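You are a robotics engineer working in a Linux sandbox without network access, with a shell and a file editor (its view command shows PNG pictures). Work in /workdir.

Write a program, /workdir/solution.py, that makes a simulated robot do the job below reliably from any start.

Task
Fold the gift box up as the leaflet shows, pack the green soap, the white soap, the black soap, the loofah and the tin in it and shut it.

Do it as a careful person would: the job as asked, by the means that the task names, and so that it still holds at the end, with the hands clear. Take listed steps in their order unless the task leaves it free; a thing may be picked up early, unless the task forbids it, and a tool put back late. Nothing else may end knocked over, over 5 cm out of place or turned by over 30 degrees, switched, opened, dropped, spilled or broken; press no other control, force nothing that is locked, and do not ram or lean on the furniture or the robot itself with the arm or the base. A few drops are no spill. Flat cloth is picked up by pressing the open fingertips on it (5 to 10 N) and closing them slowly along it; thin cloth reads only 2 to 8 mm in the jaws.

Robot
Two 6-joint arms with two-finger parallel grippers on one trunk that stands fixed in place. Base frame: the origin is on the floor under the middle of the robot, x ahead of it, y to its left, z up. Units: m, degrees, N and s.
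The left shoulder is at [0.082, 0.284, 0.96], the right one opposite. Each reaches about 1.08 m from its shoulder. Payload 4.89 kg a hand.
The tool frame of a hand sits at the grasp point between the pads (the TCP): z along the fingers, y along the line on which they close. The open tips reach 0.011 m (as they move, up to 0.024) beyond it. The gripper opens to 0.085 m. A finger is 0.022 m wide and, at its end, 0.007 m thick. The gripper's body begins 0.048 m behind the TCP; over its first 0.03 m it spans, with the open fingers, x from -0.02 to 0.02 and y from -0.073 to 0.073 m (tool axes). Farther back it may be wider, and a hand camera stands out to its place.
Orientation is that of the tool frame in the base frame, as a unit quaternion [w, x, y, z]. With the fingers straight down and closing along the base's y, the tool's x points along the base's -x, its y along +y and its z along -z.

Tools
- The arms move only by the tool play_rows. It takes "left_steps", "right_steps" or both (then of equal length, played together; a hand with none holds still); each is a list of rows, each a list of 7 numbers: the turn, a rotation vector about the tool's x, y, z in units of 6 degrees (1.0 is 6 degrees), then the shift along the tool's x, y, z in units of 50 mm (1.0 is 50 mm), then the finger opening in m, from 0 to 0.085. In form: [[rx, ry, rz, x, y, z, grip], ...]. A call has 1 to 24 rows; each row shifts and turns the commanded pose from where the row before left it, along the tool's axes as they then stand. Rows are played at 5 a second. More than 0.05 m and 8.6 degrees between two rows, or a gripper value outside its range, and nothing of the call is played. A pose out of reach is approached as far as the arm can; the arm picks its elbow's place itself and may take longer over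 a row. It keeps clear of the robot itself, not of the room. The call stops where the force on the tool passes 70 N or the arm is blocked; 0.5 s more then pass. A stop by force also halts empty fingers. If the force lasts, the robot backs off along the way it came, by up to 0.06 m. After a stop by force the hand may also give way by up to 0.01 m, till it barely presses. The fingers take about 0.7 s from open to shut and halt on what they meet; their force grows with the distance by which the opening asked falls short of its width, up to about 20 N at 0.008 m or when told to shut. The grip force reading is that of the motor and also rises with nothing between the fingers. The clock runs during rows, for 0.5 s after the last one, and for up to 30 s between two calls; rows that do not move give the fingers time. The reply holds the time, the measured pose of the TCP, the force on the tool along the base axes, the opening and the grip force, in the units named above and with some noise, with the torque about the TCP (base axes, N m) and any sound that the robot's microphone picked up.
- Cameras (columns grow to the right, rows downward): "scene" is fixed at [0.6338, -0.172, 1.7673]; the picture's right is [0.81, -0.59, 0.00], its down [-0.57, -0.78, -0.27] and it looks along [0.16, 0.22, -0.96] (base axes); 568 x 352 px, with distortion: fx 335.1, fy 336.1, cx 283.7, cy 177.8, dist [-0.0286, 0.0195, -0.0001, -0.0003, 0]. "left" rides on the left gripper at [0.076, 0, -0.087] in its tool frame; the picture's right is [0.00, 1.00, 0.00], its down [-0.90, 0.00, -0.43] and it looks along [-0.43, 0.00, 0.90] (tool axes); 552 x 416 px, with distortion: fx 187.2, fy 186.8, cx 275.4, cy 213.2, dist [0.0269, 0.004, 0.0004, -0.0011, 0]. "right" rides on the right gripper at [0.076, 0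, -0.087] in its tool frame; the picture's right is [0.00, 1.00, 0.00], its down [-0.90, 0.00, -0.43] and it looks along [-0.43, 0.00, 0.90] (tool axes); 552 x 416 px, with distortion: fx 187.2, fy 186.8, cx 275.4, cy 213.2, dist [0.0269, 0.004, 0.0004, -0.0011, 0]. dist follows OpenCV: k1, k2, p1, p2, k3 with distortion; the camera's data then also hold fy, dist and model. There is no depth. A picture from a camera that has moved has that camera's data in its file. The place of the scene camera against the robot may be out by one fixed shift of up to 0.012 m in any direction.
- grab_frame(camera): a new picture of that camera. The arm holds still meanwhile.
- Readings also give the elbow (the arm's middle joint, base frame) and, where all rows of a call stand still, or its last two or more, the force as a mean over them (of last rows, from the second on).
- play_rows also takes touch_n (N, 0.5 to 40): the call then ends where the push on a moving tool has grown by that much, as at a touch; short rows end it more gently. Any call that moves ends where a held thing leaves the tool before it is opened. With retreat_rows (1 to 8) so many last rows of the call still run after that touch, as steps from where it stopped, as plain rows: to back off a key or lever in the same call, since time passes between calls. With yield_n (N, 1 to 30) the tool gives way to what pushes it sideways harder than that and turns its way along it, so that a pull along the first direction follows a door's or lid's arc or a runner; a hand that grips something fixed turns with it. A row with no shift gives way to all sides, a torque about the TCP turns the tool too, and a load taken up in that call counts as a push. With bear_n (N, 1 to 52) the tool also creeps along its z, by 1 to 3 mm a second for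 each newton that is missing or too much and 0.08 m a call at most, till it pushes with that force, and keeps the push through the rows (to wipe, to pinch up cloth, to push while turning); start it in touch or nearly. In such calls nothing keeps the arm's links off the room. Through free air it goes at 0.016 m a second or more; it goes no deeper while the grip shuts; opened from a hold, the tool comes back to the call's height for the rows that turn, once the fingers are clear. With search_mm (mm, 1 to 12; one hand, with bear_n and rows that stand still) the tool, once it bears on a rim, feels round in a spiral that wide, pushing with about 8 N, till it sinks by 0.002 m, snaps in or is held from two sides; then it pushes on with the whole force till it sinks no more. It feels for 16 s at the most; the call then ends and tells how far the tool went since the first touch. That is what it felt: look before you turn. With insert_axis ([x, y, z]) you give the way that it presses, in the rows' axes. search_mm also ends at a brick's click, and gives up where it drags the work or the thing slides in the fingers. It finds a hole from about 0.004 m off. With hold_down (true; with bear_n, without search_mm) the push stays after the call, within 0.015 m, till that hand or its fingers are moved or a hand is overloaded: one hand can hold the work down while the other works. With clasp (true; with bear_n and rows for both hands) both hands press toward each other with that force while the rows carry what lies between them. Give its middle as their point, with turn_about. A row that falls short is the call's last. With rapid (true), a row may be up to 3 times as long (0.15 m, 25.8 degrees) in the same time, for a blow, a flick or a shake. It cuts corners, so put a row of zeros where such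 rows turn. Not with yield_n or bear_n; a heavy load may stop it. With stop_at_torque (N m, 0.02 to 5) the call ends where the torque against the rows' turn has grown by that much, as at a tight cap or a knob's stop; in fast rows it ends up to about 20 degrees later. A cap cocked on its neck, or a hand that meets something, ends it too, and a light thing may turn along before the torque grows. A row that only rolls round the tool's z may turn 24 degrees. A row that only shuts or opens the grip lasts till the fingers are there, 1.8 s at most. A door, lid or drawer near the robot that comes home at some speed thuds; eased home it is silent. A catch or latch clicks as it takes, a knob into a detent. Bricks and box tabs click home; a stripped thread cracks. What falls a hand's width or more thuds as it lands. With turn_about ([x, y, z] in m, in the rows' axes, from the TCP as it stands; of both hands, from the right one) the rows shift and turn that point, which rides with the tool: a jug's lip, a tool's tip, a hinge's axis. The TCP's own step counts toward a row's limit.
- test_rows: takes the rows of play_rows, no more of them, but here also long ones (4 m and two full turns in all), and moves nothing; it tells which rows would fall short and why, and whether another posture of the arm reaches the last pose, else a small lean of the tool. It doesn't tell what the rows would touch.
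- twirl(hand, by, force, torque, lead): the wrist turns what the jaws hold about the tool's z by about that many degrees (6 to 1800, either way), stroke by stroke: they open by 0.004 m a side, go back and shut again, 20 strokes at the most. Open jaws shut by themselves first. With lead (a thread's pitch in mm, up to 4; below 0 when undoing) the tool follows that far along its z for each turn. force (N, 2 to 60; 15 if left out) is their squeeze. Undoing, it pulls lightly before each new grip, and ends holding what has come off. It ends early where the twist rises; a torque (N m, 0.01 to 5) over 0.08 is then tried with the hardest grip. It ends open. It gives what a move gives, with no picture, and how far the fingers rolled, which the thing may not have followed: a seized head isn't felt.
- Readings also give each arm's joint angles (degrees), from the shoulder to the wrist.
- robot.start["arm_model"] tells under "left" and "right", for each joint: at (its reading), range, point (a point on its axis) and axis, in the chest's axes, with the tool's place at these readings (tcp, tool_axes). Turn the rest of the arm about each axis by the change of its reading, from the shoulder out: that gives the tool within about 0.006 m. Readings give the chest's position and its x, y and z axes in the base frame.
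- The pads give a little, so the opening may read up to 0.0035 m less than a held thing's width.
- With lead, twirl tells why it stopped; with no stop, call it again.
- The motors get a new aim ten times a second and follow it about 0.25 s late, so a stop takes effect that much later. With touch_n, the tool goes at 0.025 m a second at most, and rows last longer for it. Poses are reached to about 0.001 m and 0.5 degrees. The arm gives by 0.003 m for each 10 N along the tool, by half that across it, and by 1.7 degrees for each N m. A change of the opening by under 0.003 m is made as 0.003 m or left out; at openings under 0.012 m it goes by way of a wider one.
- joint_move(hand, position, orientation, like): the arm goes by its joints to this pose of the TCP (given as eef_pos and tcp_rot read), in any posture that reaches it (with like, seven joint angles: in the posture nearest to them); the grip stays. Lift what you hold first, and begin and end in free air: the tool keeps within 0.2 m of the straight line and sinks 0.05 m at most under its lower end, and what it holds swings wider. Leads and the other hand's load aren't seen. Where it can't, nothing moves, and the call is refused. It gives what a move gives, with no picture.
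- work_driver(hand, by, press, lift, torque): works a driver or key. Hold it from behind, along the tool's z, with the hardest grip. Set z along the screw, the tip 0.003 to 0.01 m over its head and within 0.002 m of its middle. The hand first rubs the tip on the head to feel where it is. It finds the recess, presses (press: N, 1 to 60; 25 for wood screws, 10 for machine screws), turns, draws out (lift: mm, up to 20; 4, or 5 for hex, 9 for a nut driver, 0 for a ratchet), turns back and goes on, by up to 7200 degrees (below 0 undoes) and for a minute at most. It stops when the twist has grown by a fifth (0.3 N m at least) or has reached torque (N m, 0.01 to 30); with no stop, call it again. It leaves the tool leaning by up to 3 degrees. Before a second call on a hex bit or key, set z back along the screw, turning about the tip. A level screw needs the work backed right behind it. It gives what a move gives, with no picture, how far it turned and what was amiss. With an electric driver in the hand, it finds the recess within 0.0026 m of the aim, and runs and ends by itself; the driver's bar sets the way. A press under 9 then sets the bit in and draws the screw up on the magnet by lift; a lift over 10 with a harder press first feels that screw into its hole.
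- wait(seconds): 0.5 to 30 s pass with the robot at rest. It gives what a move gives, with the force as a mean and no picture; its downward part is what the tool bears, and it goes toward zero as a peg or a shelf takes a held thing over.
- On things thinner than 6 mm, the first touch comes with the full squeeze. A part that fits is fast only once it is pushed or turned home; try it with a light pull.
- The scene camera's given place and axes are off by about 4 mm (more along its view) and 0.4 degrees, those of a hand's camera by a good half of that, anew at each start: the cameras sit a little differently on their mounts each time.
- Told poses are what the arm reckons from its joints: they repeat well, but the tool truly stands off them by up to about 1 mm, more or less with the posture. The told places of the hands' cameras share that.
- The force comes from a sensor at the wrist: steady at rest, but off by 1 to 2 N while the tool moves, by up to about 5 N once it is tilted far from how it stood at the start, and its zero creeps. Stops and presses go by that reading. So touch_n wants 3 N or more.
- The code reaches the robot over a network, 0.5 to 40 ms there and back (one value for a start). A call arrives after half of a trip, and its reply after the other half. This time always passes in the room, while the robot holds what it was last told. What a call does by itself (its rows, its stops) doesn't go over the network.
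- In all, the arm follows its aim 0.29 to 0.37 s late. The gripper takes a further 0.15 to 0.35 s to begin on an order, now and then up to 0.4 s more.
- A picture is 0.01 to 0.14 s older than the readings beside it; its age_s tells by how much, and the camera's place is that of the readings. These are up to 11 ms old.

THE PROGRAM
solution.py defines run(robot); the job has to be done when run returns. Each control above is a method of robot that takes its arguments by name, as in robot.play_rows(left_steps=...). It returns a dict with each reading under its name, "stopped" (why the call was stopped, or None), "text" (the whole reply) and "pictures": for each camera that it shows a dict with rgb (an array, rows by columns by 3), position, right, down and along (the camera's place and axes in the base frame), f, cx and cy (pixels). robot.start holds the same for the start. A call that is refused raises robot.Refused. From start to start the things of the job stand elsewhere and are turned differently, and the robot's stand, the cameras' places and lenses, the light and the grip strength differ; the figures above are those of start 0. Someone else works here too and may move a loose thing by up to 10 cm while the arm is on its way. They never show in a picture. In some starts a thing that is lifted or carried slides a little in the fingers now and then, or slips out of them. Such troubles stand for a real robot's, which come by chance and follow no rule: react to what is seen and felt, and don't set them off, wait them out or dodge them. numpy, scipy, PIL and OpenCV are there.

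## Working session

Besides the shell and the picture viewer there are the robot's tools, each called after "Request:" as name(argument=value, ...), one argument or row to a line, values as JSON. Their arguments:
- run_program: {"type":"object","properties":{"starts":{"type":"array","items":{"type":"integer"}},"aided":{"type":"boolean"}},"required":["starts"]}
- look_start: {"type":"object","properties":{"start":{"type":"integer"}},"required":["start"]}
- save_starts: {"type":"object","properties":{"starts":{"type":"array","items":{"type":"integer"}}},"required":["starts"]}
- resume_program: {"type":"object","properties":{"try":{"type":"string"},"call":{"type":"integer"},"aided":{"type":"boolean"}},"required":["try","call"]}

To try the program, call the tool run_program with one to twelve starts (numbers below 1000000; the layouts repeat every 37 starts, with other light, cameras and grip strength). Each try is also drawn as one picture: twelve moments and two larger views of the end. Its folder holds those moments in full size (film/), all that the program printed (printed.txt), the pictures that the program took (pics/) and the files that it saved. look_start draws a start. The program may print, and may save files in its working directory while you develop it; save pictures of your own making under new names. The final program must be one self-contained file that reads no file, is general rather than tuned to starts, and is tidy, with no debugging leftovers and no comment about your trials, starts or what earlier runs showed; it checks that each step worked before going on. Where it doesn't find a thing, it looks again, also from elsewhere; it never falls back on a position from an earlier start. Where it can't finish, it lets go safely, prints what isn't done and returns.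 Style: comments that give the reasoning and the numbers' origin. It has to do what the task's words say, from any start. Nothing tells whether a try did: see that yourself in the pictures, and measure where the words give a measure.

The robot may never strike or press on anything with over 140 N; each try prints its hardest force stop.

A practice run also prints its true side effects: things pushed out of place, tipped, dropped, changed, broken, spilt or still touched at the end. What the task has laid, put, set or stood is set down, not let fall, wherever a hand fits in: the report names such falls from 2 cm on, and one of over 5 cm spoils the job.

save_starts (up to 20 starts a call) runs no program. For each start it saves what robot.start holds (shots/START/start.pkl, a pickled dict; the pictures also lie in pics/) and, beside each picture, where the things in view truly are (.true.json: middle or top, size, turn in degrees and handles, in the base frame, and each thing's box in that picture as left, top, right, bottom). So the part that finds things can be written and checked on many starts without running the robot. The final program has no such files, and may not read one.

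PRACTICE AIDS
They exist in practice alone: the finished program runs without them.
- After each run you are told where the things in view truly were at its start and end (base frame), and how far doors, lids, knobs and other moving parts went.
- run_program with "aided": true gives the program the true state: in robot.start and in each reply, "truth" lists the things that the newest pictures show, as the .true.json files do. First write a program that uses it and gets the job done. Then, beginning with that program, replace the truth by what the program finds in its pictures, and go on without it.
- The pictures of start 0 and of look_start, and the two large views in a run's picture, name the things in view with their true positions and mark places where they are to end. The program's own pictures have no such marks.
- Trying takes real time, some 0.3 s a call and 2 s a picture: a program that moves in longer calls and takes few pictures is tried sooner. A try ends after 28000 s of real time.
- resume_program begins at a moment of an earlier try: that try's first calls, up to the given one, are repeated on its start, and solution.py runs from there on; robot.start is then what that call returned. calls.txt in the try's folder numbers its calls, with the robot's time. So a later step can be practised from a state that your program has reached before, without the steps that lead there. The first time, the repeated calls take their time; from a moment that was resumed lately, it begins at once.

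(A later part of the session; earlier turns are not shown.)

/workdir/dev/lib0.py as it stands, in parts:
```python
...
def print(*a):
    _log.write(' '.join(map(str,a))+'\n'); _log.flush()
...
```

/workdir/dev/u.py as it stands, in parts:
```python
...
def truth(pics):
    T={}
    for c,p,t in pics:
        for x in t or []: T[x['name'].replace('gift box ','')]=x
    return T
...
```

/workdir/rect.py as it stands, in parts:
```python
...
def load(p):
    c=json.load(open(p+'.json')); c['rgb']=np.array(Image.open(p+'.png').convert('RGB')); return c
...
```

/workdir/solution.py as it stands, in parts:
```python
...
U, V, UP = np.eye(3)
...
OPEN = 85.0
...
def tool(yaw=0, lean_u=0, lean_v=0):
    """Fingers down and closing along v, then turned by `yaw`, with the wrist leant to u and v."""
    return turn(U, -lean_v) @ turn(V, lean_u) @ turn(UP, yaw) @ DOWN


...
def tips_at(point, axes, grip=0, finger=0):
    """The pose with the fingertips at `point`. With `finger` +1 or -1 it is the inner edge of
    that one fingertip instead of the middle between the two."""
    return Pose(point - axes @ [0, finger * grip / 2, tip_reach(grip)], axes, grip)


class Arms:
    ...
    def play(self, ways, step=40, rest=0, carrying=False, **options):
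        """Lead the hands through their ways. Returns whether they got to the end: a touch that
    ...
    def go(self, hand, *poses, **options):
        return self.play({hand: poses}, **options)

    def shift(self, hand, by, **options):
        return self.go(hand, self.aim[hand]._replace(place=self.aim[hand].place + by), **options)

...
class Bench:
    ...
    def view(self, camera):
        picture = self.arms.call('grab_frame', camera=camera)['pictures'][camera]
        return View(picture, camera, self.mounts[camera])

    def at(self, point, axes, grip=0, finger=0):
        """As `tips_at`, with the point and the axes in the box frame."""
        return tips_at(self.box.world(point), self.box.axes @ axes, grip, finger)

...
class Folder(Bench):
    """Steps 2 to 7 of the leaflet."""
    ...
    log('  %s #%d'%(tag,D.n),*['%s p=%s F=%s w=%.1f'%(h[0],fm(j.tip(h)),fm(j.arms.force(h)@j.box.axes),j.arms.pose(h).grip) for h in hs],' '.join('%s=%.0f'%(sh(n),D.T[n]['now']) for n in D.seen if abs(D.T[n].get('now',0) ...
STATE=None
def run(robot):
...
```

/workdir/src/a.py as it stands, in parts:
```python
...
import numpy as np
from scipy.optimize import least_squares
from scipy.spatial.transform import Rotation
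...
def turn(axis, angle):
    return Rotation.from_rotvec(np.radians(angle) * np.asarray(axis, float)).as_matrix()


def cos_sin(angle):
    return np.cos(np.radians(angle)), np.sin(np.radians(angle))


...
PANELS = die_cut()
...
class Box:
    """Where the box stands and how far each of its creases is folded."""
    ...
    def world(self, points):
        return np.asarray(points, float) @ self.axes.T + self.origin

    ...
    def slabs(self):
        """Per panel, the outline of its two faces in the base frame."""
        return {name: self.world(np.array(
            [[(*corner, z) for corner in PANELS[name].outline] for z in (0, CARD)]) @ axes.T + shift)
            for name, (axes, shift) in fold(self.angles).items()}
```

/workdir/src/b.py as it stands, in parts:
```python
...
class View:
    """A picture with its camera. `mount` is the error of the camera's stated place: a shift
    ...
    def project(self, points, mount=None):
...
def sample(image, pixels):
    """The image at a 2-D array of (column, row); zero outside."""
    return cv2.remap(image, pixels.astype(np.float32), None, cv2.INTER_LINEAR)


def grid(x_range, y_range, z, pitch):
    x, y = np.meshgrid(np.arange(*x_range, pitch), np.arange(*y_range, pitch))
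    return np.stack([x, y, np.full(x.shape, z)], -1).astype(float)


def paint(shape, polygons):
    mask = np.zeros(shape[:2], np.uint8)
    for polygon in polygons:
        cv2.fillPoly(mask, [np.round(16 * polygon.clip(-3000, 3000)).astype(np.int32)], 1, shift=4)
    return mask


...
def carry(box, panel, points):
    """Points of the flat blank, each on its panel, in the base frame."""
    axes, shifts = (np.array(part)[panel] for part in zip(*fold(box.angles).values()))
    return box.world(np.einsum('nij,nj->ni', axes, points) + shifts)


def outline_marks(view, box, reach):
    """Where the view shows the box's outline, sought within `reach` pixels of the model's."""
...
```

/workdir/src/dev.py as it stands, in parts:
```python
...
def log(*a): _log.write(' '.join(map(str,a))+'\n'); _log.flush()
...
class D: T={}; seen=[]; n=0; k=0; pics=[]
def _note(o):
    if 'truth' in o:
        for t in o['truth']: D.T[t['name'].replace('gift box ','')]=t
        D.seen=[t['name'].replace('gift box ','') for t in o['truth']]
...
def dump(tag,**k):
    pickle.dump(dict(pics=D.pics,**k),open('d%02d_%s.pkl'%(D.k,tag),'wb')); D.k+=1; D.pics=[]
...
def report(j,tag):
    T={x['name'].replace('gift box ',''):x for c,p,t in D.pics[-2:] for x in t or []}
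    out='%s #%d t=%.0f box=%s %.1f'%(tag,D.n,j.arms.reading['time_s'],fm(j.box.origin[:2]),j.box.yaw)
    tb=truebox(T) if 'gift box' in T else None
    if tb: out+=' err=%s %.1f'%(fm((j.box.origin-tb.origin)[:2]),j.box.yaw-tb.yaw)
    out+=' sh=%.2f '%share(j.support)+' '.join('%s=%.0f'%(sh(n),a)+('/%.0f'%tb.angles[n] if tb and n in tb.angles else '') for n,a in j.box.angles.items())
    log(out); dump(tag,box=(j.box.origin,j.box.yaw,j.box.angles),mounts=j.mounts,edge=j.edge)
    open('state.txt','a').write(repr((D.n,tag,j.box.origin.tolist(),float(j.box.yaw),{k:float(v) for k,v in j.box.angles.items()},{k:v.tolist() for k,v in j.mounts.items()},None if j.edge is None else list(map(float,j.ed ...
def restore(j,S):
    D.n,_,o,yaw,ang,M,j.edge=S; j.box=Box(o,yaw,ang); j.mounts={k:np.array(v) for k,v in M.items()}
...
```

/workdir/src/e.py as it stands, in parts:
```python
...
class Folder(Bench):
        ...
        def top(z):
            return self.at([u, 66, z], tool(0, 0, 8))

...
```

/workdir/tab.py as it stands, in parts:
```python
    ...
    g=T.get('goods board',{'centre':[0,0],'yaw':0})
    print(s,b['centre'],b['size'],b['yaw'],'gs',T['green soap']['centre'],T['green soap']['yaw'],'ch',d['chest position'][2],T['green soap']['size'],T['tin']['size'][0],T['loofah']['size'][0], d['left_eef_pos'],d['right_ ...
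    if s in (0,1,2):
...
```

```bash
cd /workdir; ./L
```

```text
== 043_start2
cal #16 t=22 box=(800.2,-60.0) -25.3 err=(-0.3,-0.1) -0.3 sh=0.98 
625.978442735528 5.472586771496538 740.2852955929869 {'scene': array([0., 0., 0., 0., 0., 0.]), 'left': array([ 1.6,  0.9,  0.2, -0. ,  0.1, -0.7]), 'right': array([-1.1, -0.2,  5.5,  0.2,  0.3, -0.6])}
look #24 t=33 box=(699.7,-59.6) -5.7 err=(-0.7,0.1) -0.3 sh=0.95 
look #32 t=45 box=(689.6,-60.6) -1.7 err=(-0.4,0.5) -0.2 sh=0.95 
look #40 t=57 box=(689.0,-60.6) -1.5 err=(-0.5,0.5) -0.3 sh=0.96 
look #48 t=68 box=(688.8,-60.7) -1.4 err=(-0.6,-0.0) -0.2 sh=0.96 
look #56 t=79 box=(688.0,-60.4) -1.2 err=(-0.8,0.2) -0.3 sh=0.95 
FS #71 t=117 box=(688.0,-60.7) -1.3 err=(-0.5,0.4) -0.2 sh=0.85 FS=93
NS #81 t=147 box=(690.2,-61.1) -0.6 err=(-0.3,0.3) -0.3 sh=0.72 FS=93 NS=91
NBE_FBE #94 t=185 box=(690.8,-60.9) -0.6 err=(-0.6,0.5) -0.3 sh=0.84 FS=90 NS=89 NBE=86/90 FBE=93/88
NFE_FFE #109 t=230 box=(690.7,-61.5) -0.3 err=(-0.5,0.5) -0.1 sh=0.95 FS=93 NS=90 NBE=86/90 FBE=93/88 NFE=102/88 FFE=91/88
   !! #132 heard: click, click
FW_WT_IW #138 t=289 box=(691.4,-62.2) -0.3 err=(-0.6,0.1) -0.3 sh=0.95 FS=93 NS=91 NBE=86/90 FBE=93/88 NFE=102/90 FFE=91/90 FW=89/89 WT=91/88 IW=93/91
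BW_LID #148 t=316 box=(692.4,-62.0) -1.2 err=(-0.6,-0.7) -0.4 sh=0.97 FS=93 NS=92 NBE=86 FBE=93 NFE=102/90 FFE=91/90 FW=88/89 WT=91/88 IW=93/91 BW=44 LID=-0/-0
NWG_FWG_FL #172 t=383 box=(693.6,-63.3) -1.7 err=(-0.4,-1.0) -0.1 sh=0.91 FS=93 NS=93 NBE=86 FBE=93 NFE=102/90 FFE=91/90 FW=88/89 WT=91/88 IW=93/91 BW=44 LID=0/0 NWG=88/87 FWG=89/87 FL=-5/-8
FL #187 t=418 box=(694.3,-59.6) -1.2 err=(-0.7,-0.8) -0.4 sh=0.93 FS=93 NS=92 NBE=86 FBE=93 NFE=102/90 FFE=91/90 FW=87/89 WT=91/89 IW=93/90 BW=41 LID=-0/-0 NWG=89/87 FWG=90/87 FL=70/66
look #195 t=428 box=(746.8,-60.7) -0.7 err=(-0.2,-0.9) 0.1 sh=0.97 FS=93 NS=92 NBE=86 FBE=93 NFE=102/90 FFE=91/90 FW=88/89 WT=91/89 IW=93/90 BW=40 LID=0/-0 NWG=89/87 FWG=90/87 FL=69/66
```

```bash
cd /workdir; ls runs/043_start2/*.pkl | xargs -n1 basename | tr '\n' ' '; cat >> dev/u.py <<'E'
def loadd(f):
    d=pickle.load(open(f,'rb')); vs=[View(p,c,d['mounts'][c]) for c,p,t in d['pics']]
    return d,vs,Box(*d['box'])
def overlay(v,b,S=2,crop=None,lines=True):
    im=cv2.resize(v.rgb.astype(np.uint8),None,fx=S,fy=S,interpolation=cv2.INTER_CUBIC)
    if lines:
        m=outline_marks(v,b,3); P=v.project(carry(b,m.panel,m.point)); ok=m.found&(np.abs(np.sum((P-m.pixel)*m.normal,1))<1.2)
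        for p,o in zip(P,ok): cv2.circle(im,tuple(np.round((p+.5)*S-.5).astype(int).tolist()),1,(0,255,0) if o else (255,0,0),-1)
    return im if crop is None else im[crop[1]*S:crop[3]*S,crop[0]*S:crop[2]*S]
def mont(ims,W):
    ims=ims+[np.zeros_like(ims[0])]*(-len(ims)%W)
    Image.fromarray(np.vstack([np.hstack(ims[i:i+W]) for i in range(0,len(ims),W)])).save('/workdir/pics/a.png')
E
cd dev; python3 - <<'E'
from u import *
ims=[]
for n in ('d07','d09','d13'):
    d,vs,b=loadd(glob.glob('/workdir/runs/043_start2/%s*'%n)[0])
    ims+=[overlay(vs[-2],b,2,(90,0,470,230)),overlay(vs[-1],b,2,(90,0,470,230))]
mont(ims,2)
E
```

```text
d00_cal.pkl d01_look.pkl d02_look.pkl d03_look.pkl d04_look.pkl d05_look.pkl d06_FS.pkl d07_NS.pkl d08_NBE_FBE.pkl d09_NFE_FFE.pkl d10_FW_WT_IW.pkl d11_BW_LID.pkl d12_NWG_FWG_FL.pkl d13_FL.pkl d14_look.pkl 
```

View /workdir/pics/a.png

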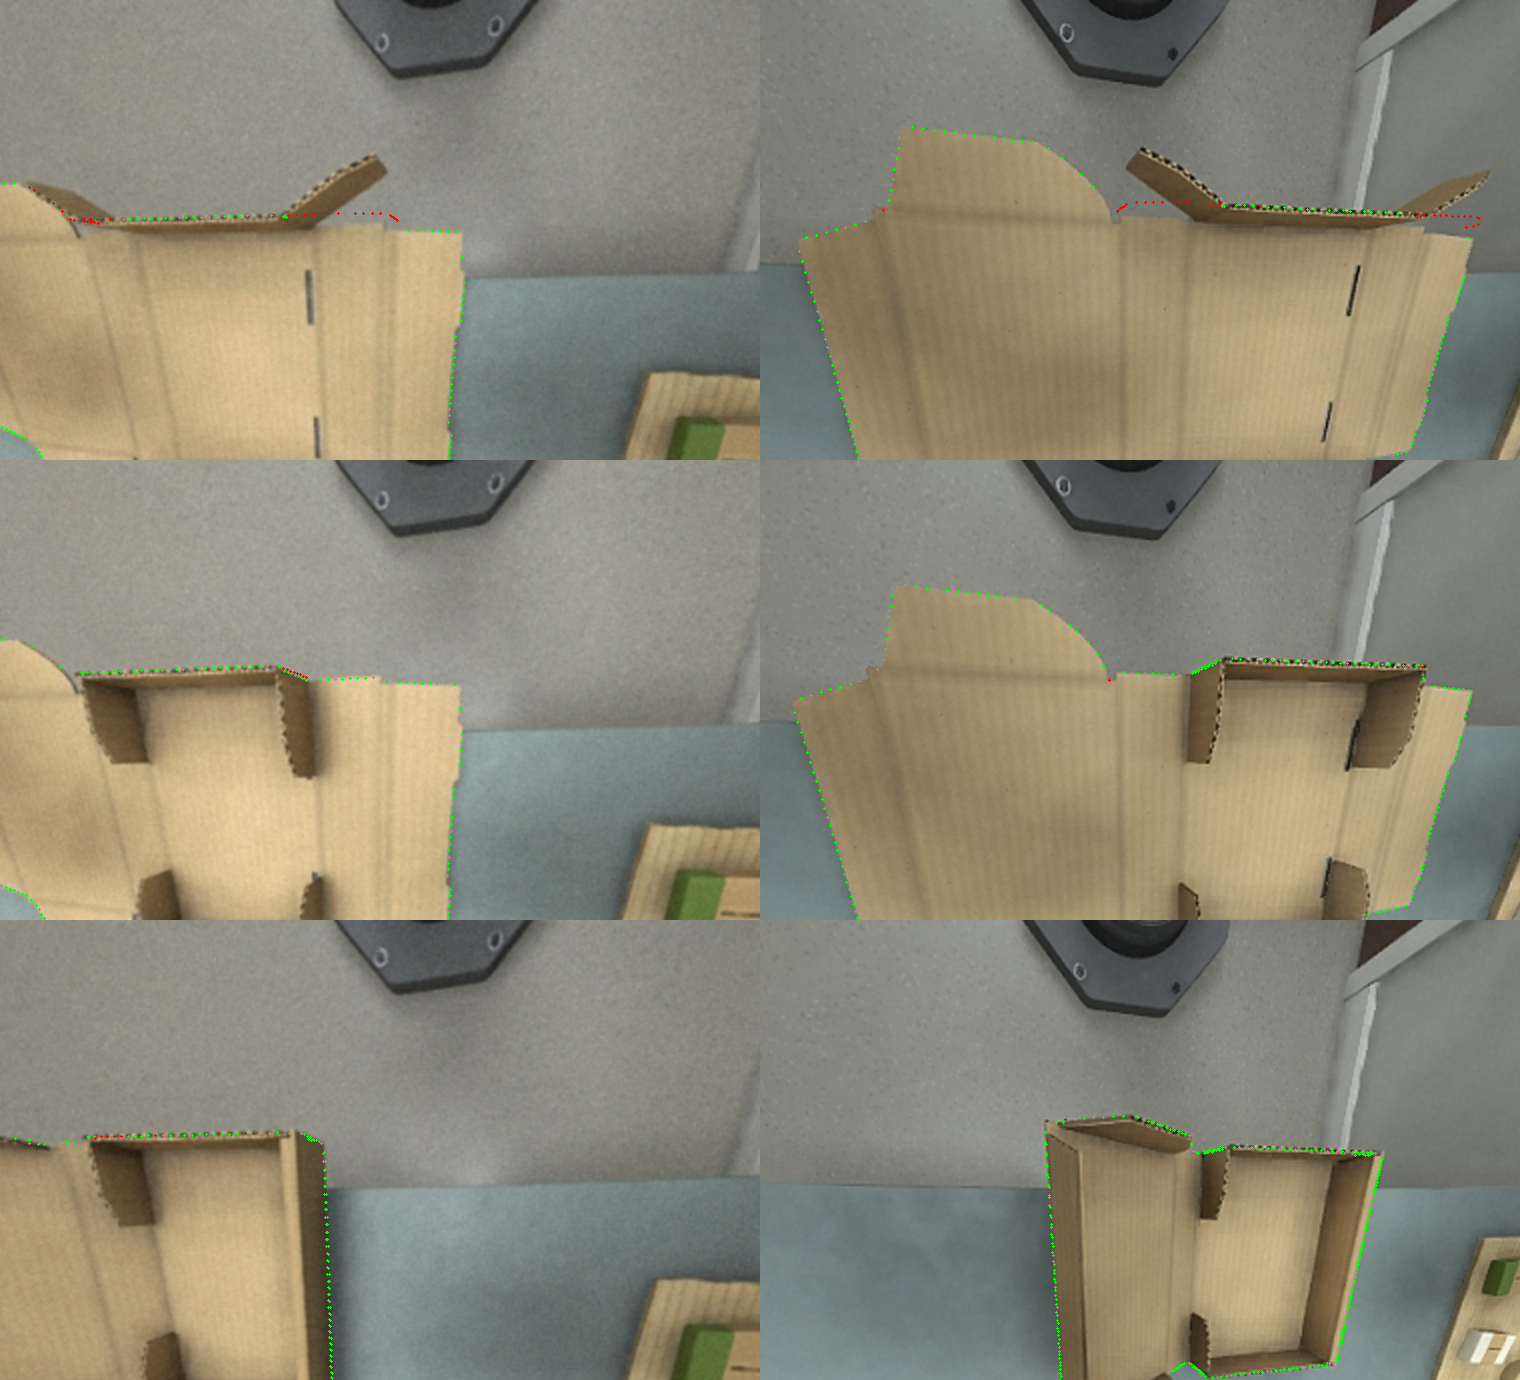

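```bash
cd /workdir; cat > B <<'E'
#!/usr/bin/env python3
"B [final | RUN TAG-or-call]: build solution.py"
import sys,glob,py_compile
a=sys.argv[1:]; rd=lambda f:open(f).read()
s=''.join(rd(f) for f in sorted(glob.glob('/workdir/src/[a-h].py')))
if a==['final']: s+=rd('/workdir/src/z.py')
else:
    r=rd('/workdir/src/run.py')
    if a:
        l=[l for l in open(glob.glob('/workdir/runs/%s*'%a[0])[0]+'/state.txt') if l.startswith('(%s,'%a[1])][-1]
        r=r.replace('STATE=None','STATE='+l.strip())
    s+=rd('/workdir/src/dev.py')+r
open('/workdir/solution.py','w').write(s); py_compile.compile('/workdir/solution.py',doraise=True)
E
cat > src/run.py <<'E'
STATE=None
def run(robot):
    j=Folder(robot); _note(robot.start); restore(j,STATE)
    j.arms.play({'right':[j.at([0,-330,260],tool(0,0,-15),OPEN)],'left':[tips_at(np.array([830,290,880.]),tool(),OPEN)]},rest=2); j.view('left'); j.view('scene')
    for n in ('green soap','white soap','black soap','loofah','tin'):
        p=1000*np.array(D.T[n]['centre']); R=tool(-90 if n in('green soap','white soap','tin') else 0)
        j.go('left',tips_at(p+[0,0,70]-R[:,0]*50,R,OPEN),rest=2); j.view('left')
        j.go('left',tips_at(p+[0,0,35],R,70),rest=2); j.view('left')
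        j.arms.shift('left',40*UP)
    report(j,'goods') if 0 else dump('goods',box=(j.box.origin,j.box.yaw,j.box.angles),mounts=j.mounts)
E
./B 043 195
```

```text
(no output)
```

Request:
resume_program(
  try="043_start2",
  call=195,
  aided=true,
)

```text
start 2: the program ran to its end; ended at 457 s after 28 calls; force stops 0; side effects: none; picture: runs/044_start2/film.png
truly, at the start (base frame, m): gift box middle [0.8, -0.06, 0.741], turned 155.0 degrees; green soap middle [0.721, 0.265, 0.758], turned -87.0 degrees; gift box inside top [0.8, -0.061, 0.743], turned 155.0 degrees; white soap middle [0.809, 0.262, 0.758], turned -98.0 degrees; black soap middle [0.897, 0.26, 0.758], turned -86.0 degrees; loofah middle [0.861, 0.344, 0.758], turned -91.0 degrees; tin middle [0.761, 0.347, 0.758], turned -91.0 degrees; gift box right lid wing middle [0.623, -0.183, 0.741], turned to 0.0 degrees (shut 90.0, open 0.0); gift box right back ear middle [0.653, -0.095, 0.741], turned to 0.0 degrees (shut 90.0, open 0.0); gift box right side middle [0.692, -0.01, 0.741], turned to 0.0 degrees (shut 90.0, open 0.0); gift box lid middle [0.723, -0.226, 0.741], turned to 0.0 degrees (shut 90.0, open 0.0); gift box back wall middle [0.761, -0.145, 0.741], turned to -0.0 degrees (shut 90.0, open 0.0); gift box lid flap middle [0.687, -0.303, 0.741], turned to 0.0 degrees (shut 90.0, open 0.0); gift box right front ear middle [0.733, 0.078, 0.741], turned to -0.0 degrees (shut 90.0, open 0.0); goods board middle [0.81, 0.3, 0.744], turned -91.0 degrees
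truly, at the end (base frame, m): gift box middle [0.747, -0.06, 0.741], turned 180.0 degrees; green soap middle [0.721, 0.265, 0.758], turned -87.0 degrees; gift box inside top [0.747, -0.062, 0.743], turned 180.0 degrees; white soap middle [0.809, 0.262, 0.758], turned -98.0 degrees; black soap middle [0.897, 0.26, 0.758], turned -86.0 degrees; loofah middle [0.861, 0.344, 0.758], turned -91.0 degrees; tin middle [0.761, 0.347, 0.758], turned -91.0 degrees; goods board middle [0.81, 0.3, 0.744], turned -91.0 degrees; gift box lid flap middle [0.746, -0.264, 0.873], turned to 65.7 degrees (shut 90.0, open 0.0); gift box lid middle [0.746, -0.217, 0.813], turned to -0.5 degrees (shut 90.0, open 0.0); gift box right lid wing middle [0.653, -0.208, 0.828], turned to 87.3 degrees (shut 90.0, open 0.0); gift box left lid wing middle [0.839, -0.21, 0.828], turned to 87.0 degrees (shut 90.0, open 0.0); gift box wall top middle [0.748, 0.009, 0.787], turned to 88.6 degrees (shut 90.0, open 0.0); gift box front wall middle [0.748, 0.012, 0.764], turned to 89.4 degrees (shut 90.0, open 0.0); gift box inner wall middle [0.748, 0.005, 0.765], turned to 90.5 degrees (shut 90.0, open 0.0); gift box back wall middle [0.747, -0.149, 0.756], turned to 40.1 degrees (shut 90.0, open 0.0)
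truly, parts that move: gift box right lid wing turns from 90 (shut) to 0 (open) degrees: 0 at the start, 0 to 148.4 on the way, 87.3 at the end; gift box right back ear turns from 90 (shut) to 0 (open) degrees: 0 at the start, -54.3 to 152.7 on the way, 89.5 at the end; gift box right side turns from 90 (shut) to 0 (open) degrees: 0 at the start, 0 to 153.2 on the way, 90.3 at the end; gift box lid turns from 90 (shut) to 0 (open) degrees: 0 at the start, -0.5 to 3.5 on the way, -0.5 at the end; gift box back wall turns from 90 (shut) to 0 (open) degrees: -0 at the start, -0 to 90.9 on the way, 40.1 at the end; gift box lid flap turns from 90 (shut) to 0 (open) degrees: 0 at the start, -20.8 to 114 on the way, 65.7 at the end; gift box right front ear turns from 90 (shut) to 0 (open) degrees: -0 at the start, -54.4 to 151.5 on the way, 89.6 at the end; gift box left lid wing turns from 90 (shut) to 0 (open) degrees: 0 at the start, 0 to 148.1 on the way, 87 at the end
```

```bash
cd /workdir; ./L; ./M s=0.78 -12
```

```text
== 044_start2
['238_left.png', '239_scene.png', '241_left.png', '243_left.png', '246_left.png', '248_left.png', '251_left.png', '253_left.png', '256_left.png', '258_left.png', '262_left.png', '264_left.png']
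```

View /workdir/pics/a.png

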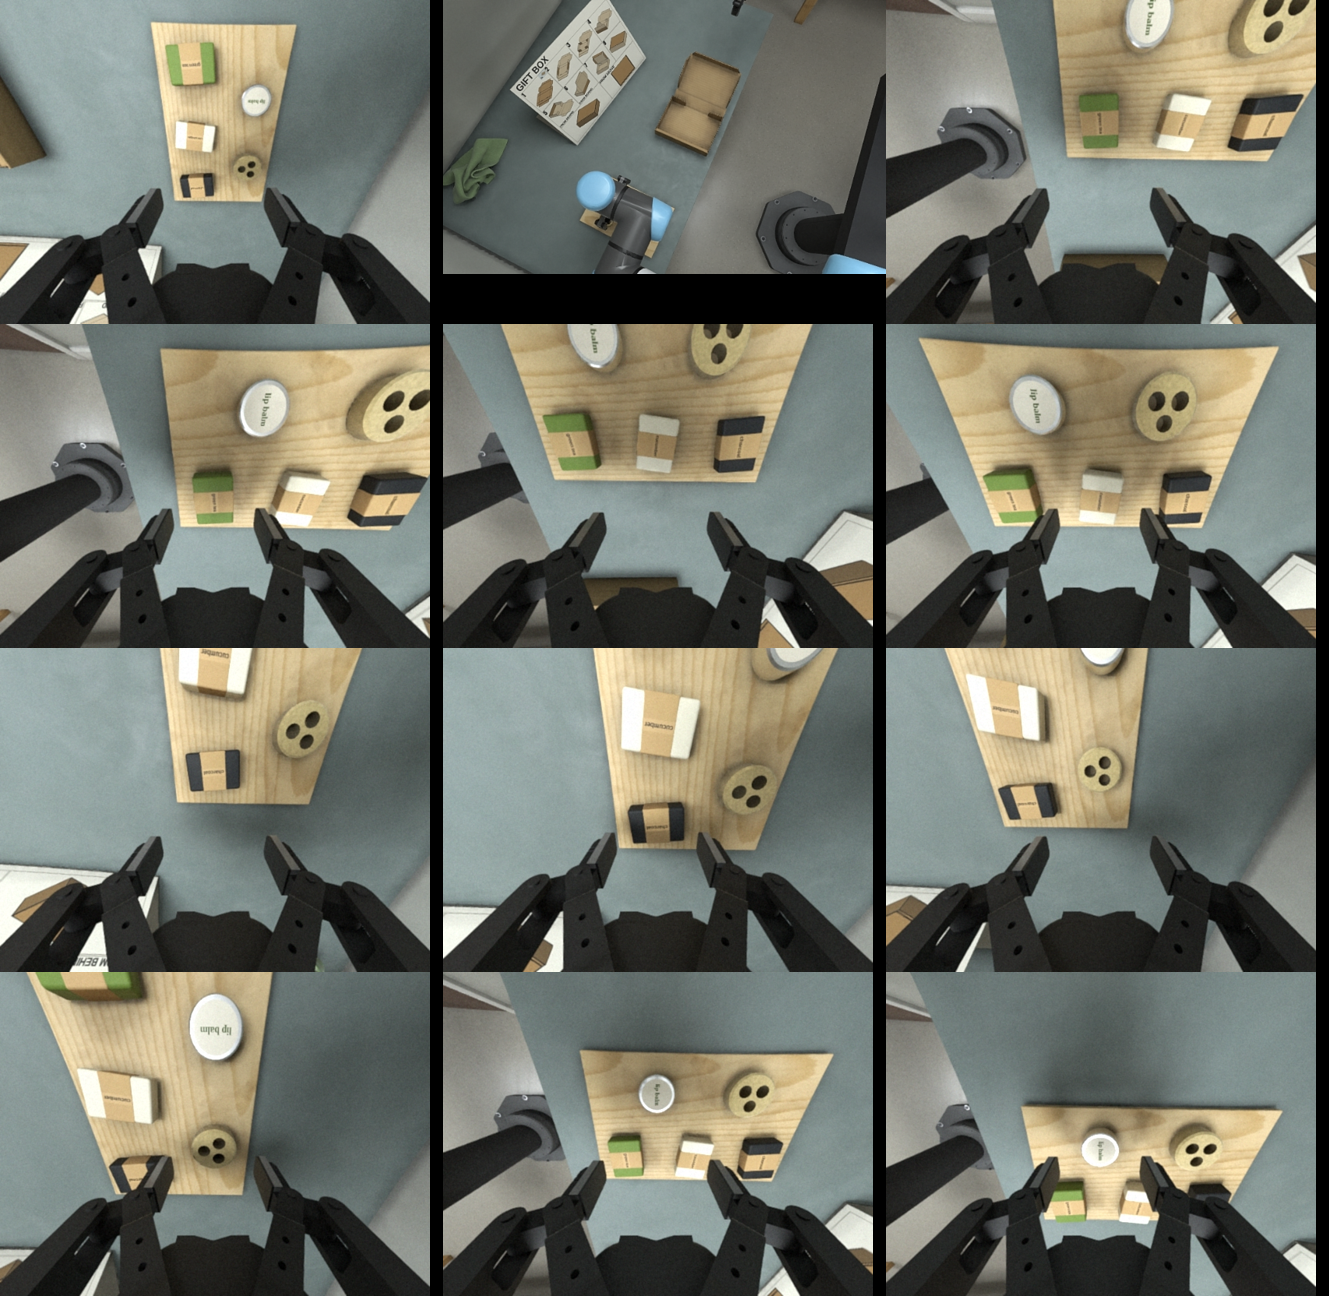

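```bash
cd /workdir/dev; python3 - <<'E'
from u import *
d,vs,b=loadd(glob.glob('/workdir/runs/044_start2/d00*')[0]); T=truth(d['pics']); ims=[]
for row in (0,1):
  for k,n in enumerate(('green soap','white soap','black soap','loofah','tin')):
    t=T[n]; g=Box([*(1000*np.array(t['centre'][:2])),767],t['yaw']); v=vs[2+2*k+row]
    im=np.ascontiguousarray(sample(v.rgb,v.project(g.world(grid((-40,40),(-40,40),0,.25)))).astype(np.uint8))
    for i in range(0,320,40): cv2.line(im,(i,0),(i,8),(255,0,0)); cv2.line(im,(0,i),(8,i),(255,0,0))
    if k<3: cv2.rectangle(im,(48,80),(272,240),(255,0,0))
    else: cv2.circle(im,(160,160),int(t['size'][0]*2000),(255,0,0))
    ims.append(im)
mont(ims,5)
E
```

```text
(no output)
```

View /workdir/pics/a.png

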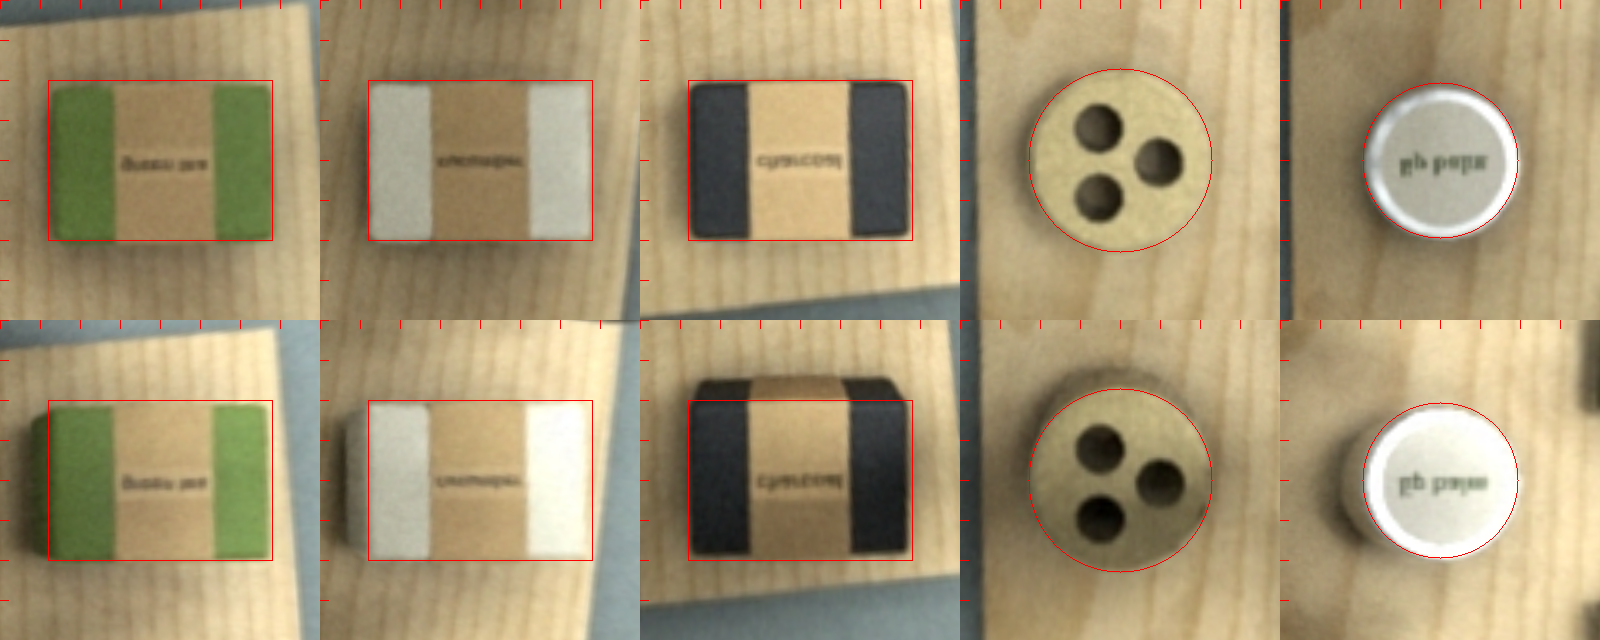

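```bash
cd /workdir; cat >> src/b.py <<'E'


def ear_angle(views, box, name):
    """An ear stands in front of other card, so it has no outline; but its faces are darker
    than the flat card round it. Gives the angle at which they stand out most."""
    angles, contrast = np.arange(-40, 125, 3), []
    for angle in angles:
        slab = Box(box.origin, box.yaw, {**box.angles, name: angle}).slabs()[name]
        total = 0
        for view in views:
            inside = paint(view.rgb.shape, view.project(slab))
            rim = cv2.dilate(inside, np.ones((7, 7), np.uint8)) > inside
            if inside.any():
                total += np.log(view.light[rim].mean() / view.light[inside > 0].mean())
        contrast.append(total)
    return angles[np.argmax(contrast)]


# The goods' sizes, and weights on log red, green and blue that make each one's mark stand out:
# a soap's two ends beside its paper band, the loofah's three holes, the tin's white lid.
Good = namedtuple('Good', 'length width tone')
GOODS = {'green soap': Good(56, 40, (-0.5, 1, -0.5)), 'white soap': Good(56, 40, (-0.4, 0, 1.2)),
         'black soap': Good(56, 40, (-0.3, -0.3, 0)), 'loofah': Good(46, 46, (-0.3, -0.3, 0)),
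         'tin': Good(39, 39, (-0.4, 0, 1.2))}
GOOD_HEIGHT = 18
Found = namedtuple('Found', 'top yaw match')


def beyond(name, points):
    """How far points, in a good's own axes, lie outside its outline (negative: inside)."""
    length, width, _ = GOODS[name]
    if length == width:
        return np.linalg.norm(points[..., :2], axis=-1) - width / 2
    over = np.abs(points[..., :2]) - [length / 2, width / 2]
    return np.linalg.norm(np.maximum(over, 0), axis=-1) + np.minimum(over.max(-1), 0)


def marking(name, points):
    """A good's top face as a pattern: 1 on its mark, -1 round the mark, 0 farther off."""
    outside = beyond(name, points)
    if name == 'loofah':
        holes = [points[..., :2] - 10 * np.array(cos_sin(angle)) for angle in (0, 120, 240)]
        return np.where(np.linalg.norm(holes, axis=-1).min(0) < 6.2, 1, -1) * (outside < -1)
    mark = (outside < -0.4) & ((np.abs(points[..., 0]) > 12.4) | (name == 'tin'))
    return np.where(mark, 1, -1) * (outside < 6)


def tone_image(view, name):
    return np.log(cv2.GaussianBlur(view.rgb, (0, 0), 0.6) + 12) @ np.float32(GOODS[name].tone)


def in_sight(view, pixels):
    """Whether pixels lie in the picture and, for a hand's camera, clear of its open fingers."""
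    inside = (pixels > 0).all(-1) & (pixels < np.array(view.rgb.shape[1::-1]) - 1).all(-1)
    if view.camera == 'scene':
        return inside
    x, y = np.moveaxis((pixels - view.centre) / view.focal, -1, 0)
    return inside & ((y < 0.1) | ((np.abs(x) < 0.24) & (y < 0.55)))


FLAT_TONE = 0.09    # tones that vary less than this are grain or shade, and match nothing


def search_good(view, name, centre, radius):
    """The place within `radius` of `centre` at which the view looks most like the good's top."""
    pitch, margin = 1.5, 36
    ground = grid(*((c - radius - margin, c + radius + margin) for c in centre[:2]), centre[2], pitch)
    pixels = view.project(ground)
    tone, seen = sample(tone_image(view, name), pixels), in_sight(view, pixels).astype(np.float32)
    near = np.linalg.norm(ground - centre, axis=-1) <= radius
    stencil, best = grid(*[(-margin, margin + 0.1)] * 2, 0, pitch), Found(centre, 0, -1)
    for yaw in range(0, {'tin': 1, 'loofah': 120}.get(name, 180), 10):
        pattern = marking(name, stencil @ turn(UP, yaw))
        # Correlation, with the mark and its surround given equal weight.
        weight = np.float32(sum((pattern == part) / np.sum(pattern == part) for part in (1, -1)) / 2)
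        mean, square, step, cover = (cv2.filter2D(image, -1, np.float32(kernel)) for image, kernel in (
            (tone, weight), (tone * tone, weight), (tone, weight * pattern), (seen, weight)))
        match = step / np.sqrt(np.maximum(square - mean * mean, 0) + FLAT_TONE ** 2) * (near & (cover > 0.97))
        if match.max() > best.match:
            best = Found(ground[np.unravel_index(match.argmax(), match.shape)], yaw, match.max())
    return best


def fit_good(views, name, found):
    """Refine a find; two views from different places also give the height of its top."""
    spots = grid((-36, 36.1), (-36, 36.1), 0, 1.2).reshape(-1, 3)
    pattern, parts = marking(name, spots), []
    for view in views:
        # The good's own side hides the ground on the camera's side of it.
        ray = (found.top - view.place) @ turn(UP, found.yaw)
        hidden = (beyond(name, spots) > -0.4) & np.any(
            [beyond(name, spots - ray / ray[2] * depth) < 1 for depth in (GOOD_HEIGHT / 2, GOOD_HEIGHT)], 0)
        used = (pattern != 0) & ~(hidden & (np.linalg.norm(ray[:2]) > 15))
        weight = sum((pattern[used] == part) / np.sum(pattern[used] == part) for part in (1, -1)) / 2
        parts.append((view, tone_image(view, name), spots[used], pattern[used], weight))

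    def match(state):
        scores = []
        for view, image, points, signs, weight in parts:
            tone = sample(image, view.project(state[:3] + points @ turn(UP, state[3]).T)[None])[0]
            tone = tone - weight @ tone
            scores.append(weight @ (tone * signs) / np.sqrt(weight @ tone ** 2 + FLAT_TONE ** 2))
        return np.mean(scores)

    start, free = np.array([*found.top, found.yaw]), np.diag([2, 2, 4, 4])
    free = free if len(views) > 1 else free[[0, 1, 3]]
    best = minimize(lambda x: -match(start + x @ free), np.zeros(len(free)), method='Nelder-Mead', options={
        'initial_simplex': np.eye(len(free) + 1, len(free), -1), 'xatol': 0.05, 'fatol': 1e-3})
    state = start + best.x @ free
    return Found(state[:3], state[3], -best.fun)
E
sed -i 's/from scipy.optimize import least_squares/from scipy.optimize import least_squares, minimize/' src/a.py
cat > dev/t3.py <<'E'
from u import *
d,vs,b=loadd(glob.glob('/workdir/runs/044_start2/d00*')[0]); T=truth(d['pics'])
def err(f,t): return '%s %.0f m%.2f'%(f.top-1000*np.array(t['centre'])-[0,0,9],(f.yaw-t['yaw']+30)%60-30,f.match)
for k,n in enumerate(GOODS):
    t0=time.time(); f=search_good(vs[0],n,np.array([820,250,767.]),230); t1=time.time()
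    f1=fit_good([vs[0]],n,f); f2=fit_good(vs[2+2*k:4+2*k],n,f);f3=fit_good([vs[0],vs[3+2*k]],n,f)
    print(n,err(f,T[n]),'|',err(f1,T[n]),'|',err(f2,T[n]),'|',err(f3,T[n]),'%.1f %.1f'%(t1-t0,time.time()-t1))
    print('   false:',' '.join('%.2f'%search_good(vs[0],n,1000*np.array(T[o]['centre'])+[0,0,9],35).match for o in GOODS if o!=n),'%.2f'%search_good(vs[0],n,np.array([1080,100,767.]),130).match,'%.2f'%search_good(vs[0],n,np.array([800,50,767.]),130).match)
for f in ('d07','d08','d09'):
    d,vs,b=loadd(glob.glob('/workdir/runs/043_start2/%s*'%f)[0]); t0=time.time()
    print(f,[int(ear_angle(vs[-2:],b,n)) for n in PANELS if n.endswith('ear')],time.time()-t0)
R={n:[] for n in GOODS}
for i in range(37):
    S=pickle.load(open('/workdir/shots/%d/start.pkl'%i,'rb')); T={x['name']:x for x in json.load(open('/workdir/shots/%d/pics/000_scene.true.json'%i))} if 0 else None
    T=json.load(open('/workdir/shots/%d/pics/000_scene.true.json'%i)); T={x['name']:x for x in (T if isinstance(T,list) else T['things'])}
    v=View(S['pictures']['scene'],'scene',np.zeros(6))
    for n in GOODS:
        f=search_good(v,n,np.array([820,280,767.]),160); R[n].append((f.match,np.linalg.norm(f.top[:2]-1000*np.array(T[n]['centre'][:2])))) if n in T else 0
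for n,r in R.items(): r=np.array(r); ok=r[:,1]<30; print(n,ok.sum(),len(r),'true %.2f %.2f'%(r[ok,0].min(),np.median(r[ok,0])),'false',np.round(100*r[~ok,0]))
E
cd dev; python3 t3.py
```

```text
green soap [ 1.  -0.5  0. ] -3 m0.76 | [1.2 0.3 0. ] -1 m0.79 | [ 0.9 -1.3 -3. ] -1 m0.79 | [ 0.7 -0.2 -1.3] -1 m0.78 0.4 0.1
   false: 0.13 0.12 0.08 0.07 0.00 0.08
white soap [ 0.  -0.5  0. ] -2 m0.83 | [-0.1  0.6  0. ] -1 m0.86 | [ 0.2 -0.5 -2.5] -0 m0.81 | [ 0.2  0.1 -1.5] -0 m0.81 0.4 0.1
   false: 0.40 0.43 0.24 0.42 -0.00 0.26
black soap [-5.5  0.   0. ] -4 m0.79 | [-2.   0.1  0. ] -1 m0.89 | [ 0.5  0.6 -2.6] -1 m0.88 | [-0.6  0.3 -1.3] -1 m0.88 0.4 0.1
   false: 0.45 0.33 0.33 0.28 0.00 0.22
loofah [0.5 0.  0. ] 1 m0.82 | [ 1.1 -0.1  0. ] -1 m0.84 | [ 1.1  0.1 -0.4] -0 m0.85 | [ 2.6  0.1 -2.7] -0 m0.84 0.2 0.0
   false: 0.38 0.32 0.49 0.31 0.00 0.41
tin [ 0.  -1.5  0. ] -29 m0.87 | [ 0.8 -0.7  0. ] -29 m0.89 | [ 0.8 -1.4  0.1] -28 m0.82 | [ 0.8 -1.   0.6] -26 m0.84 0.0 0.1
   false: 0.45 0.50 0.50 0.23 -0.00 0.25
d07 [-28, -28, -31, -28] 0.18096256256103516
d08 [-28, 89, -28, 86] 0.17941951751708984
d09 [89, 89, 89, 86] 0.17824769020080566
green soap 37 37 true 0.59 0.67 false []
white soap 37 37 true 0.78 0.82 false []
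black soap 37 37 true 0.71 0.82 false []
loofah 37 37 true 0.67 0.74 false []
tin 37 37 true 0.76 0.82 false []
```

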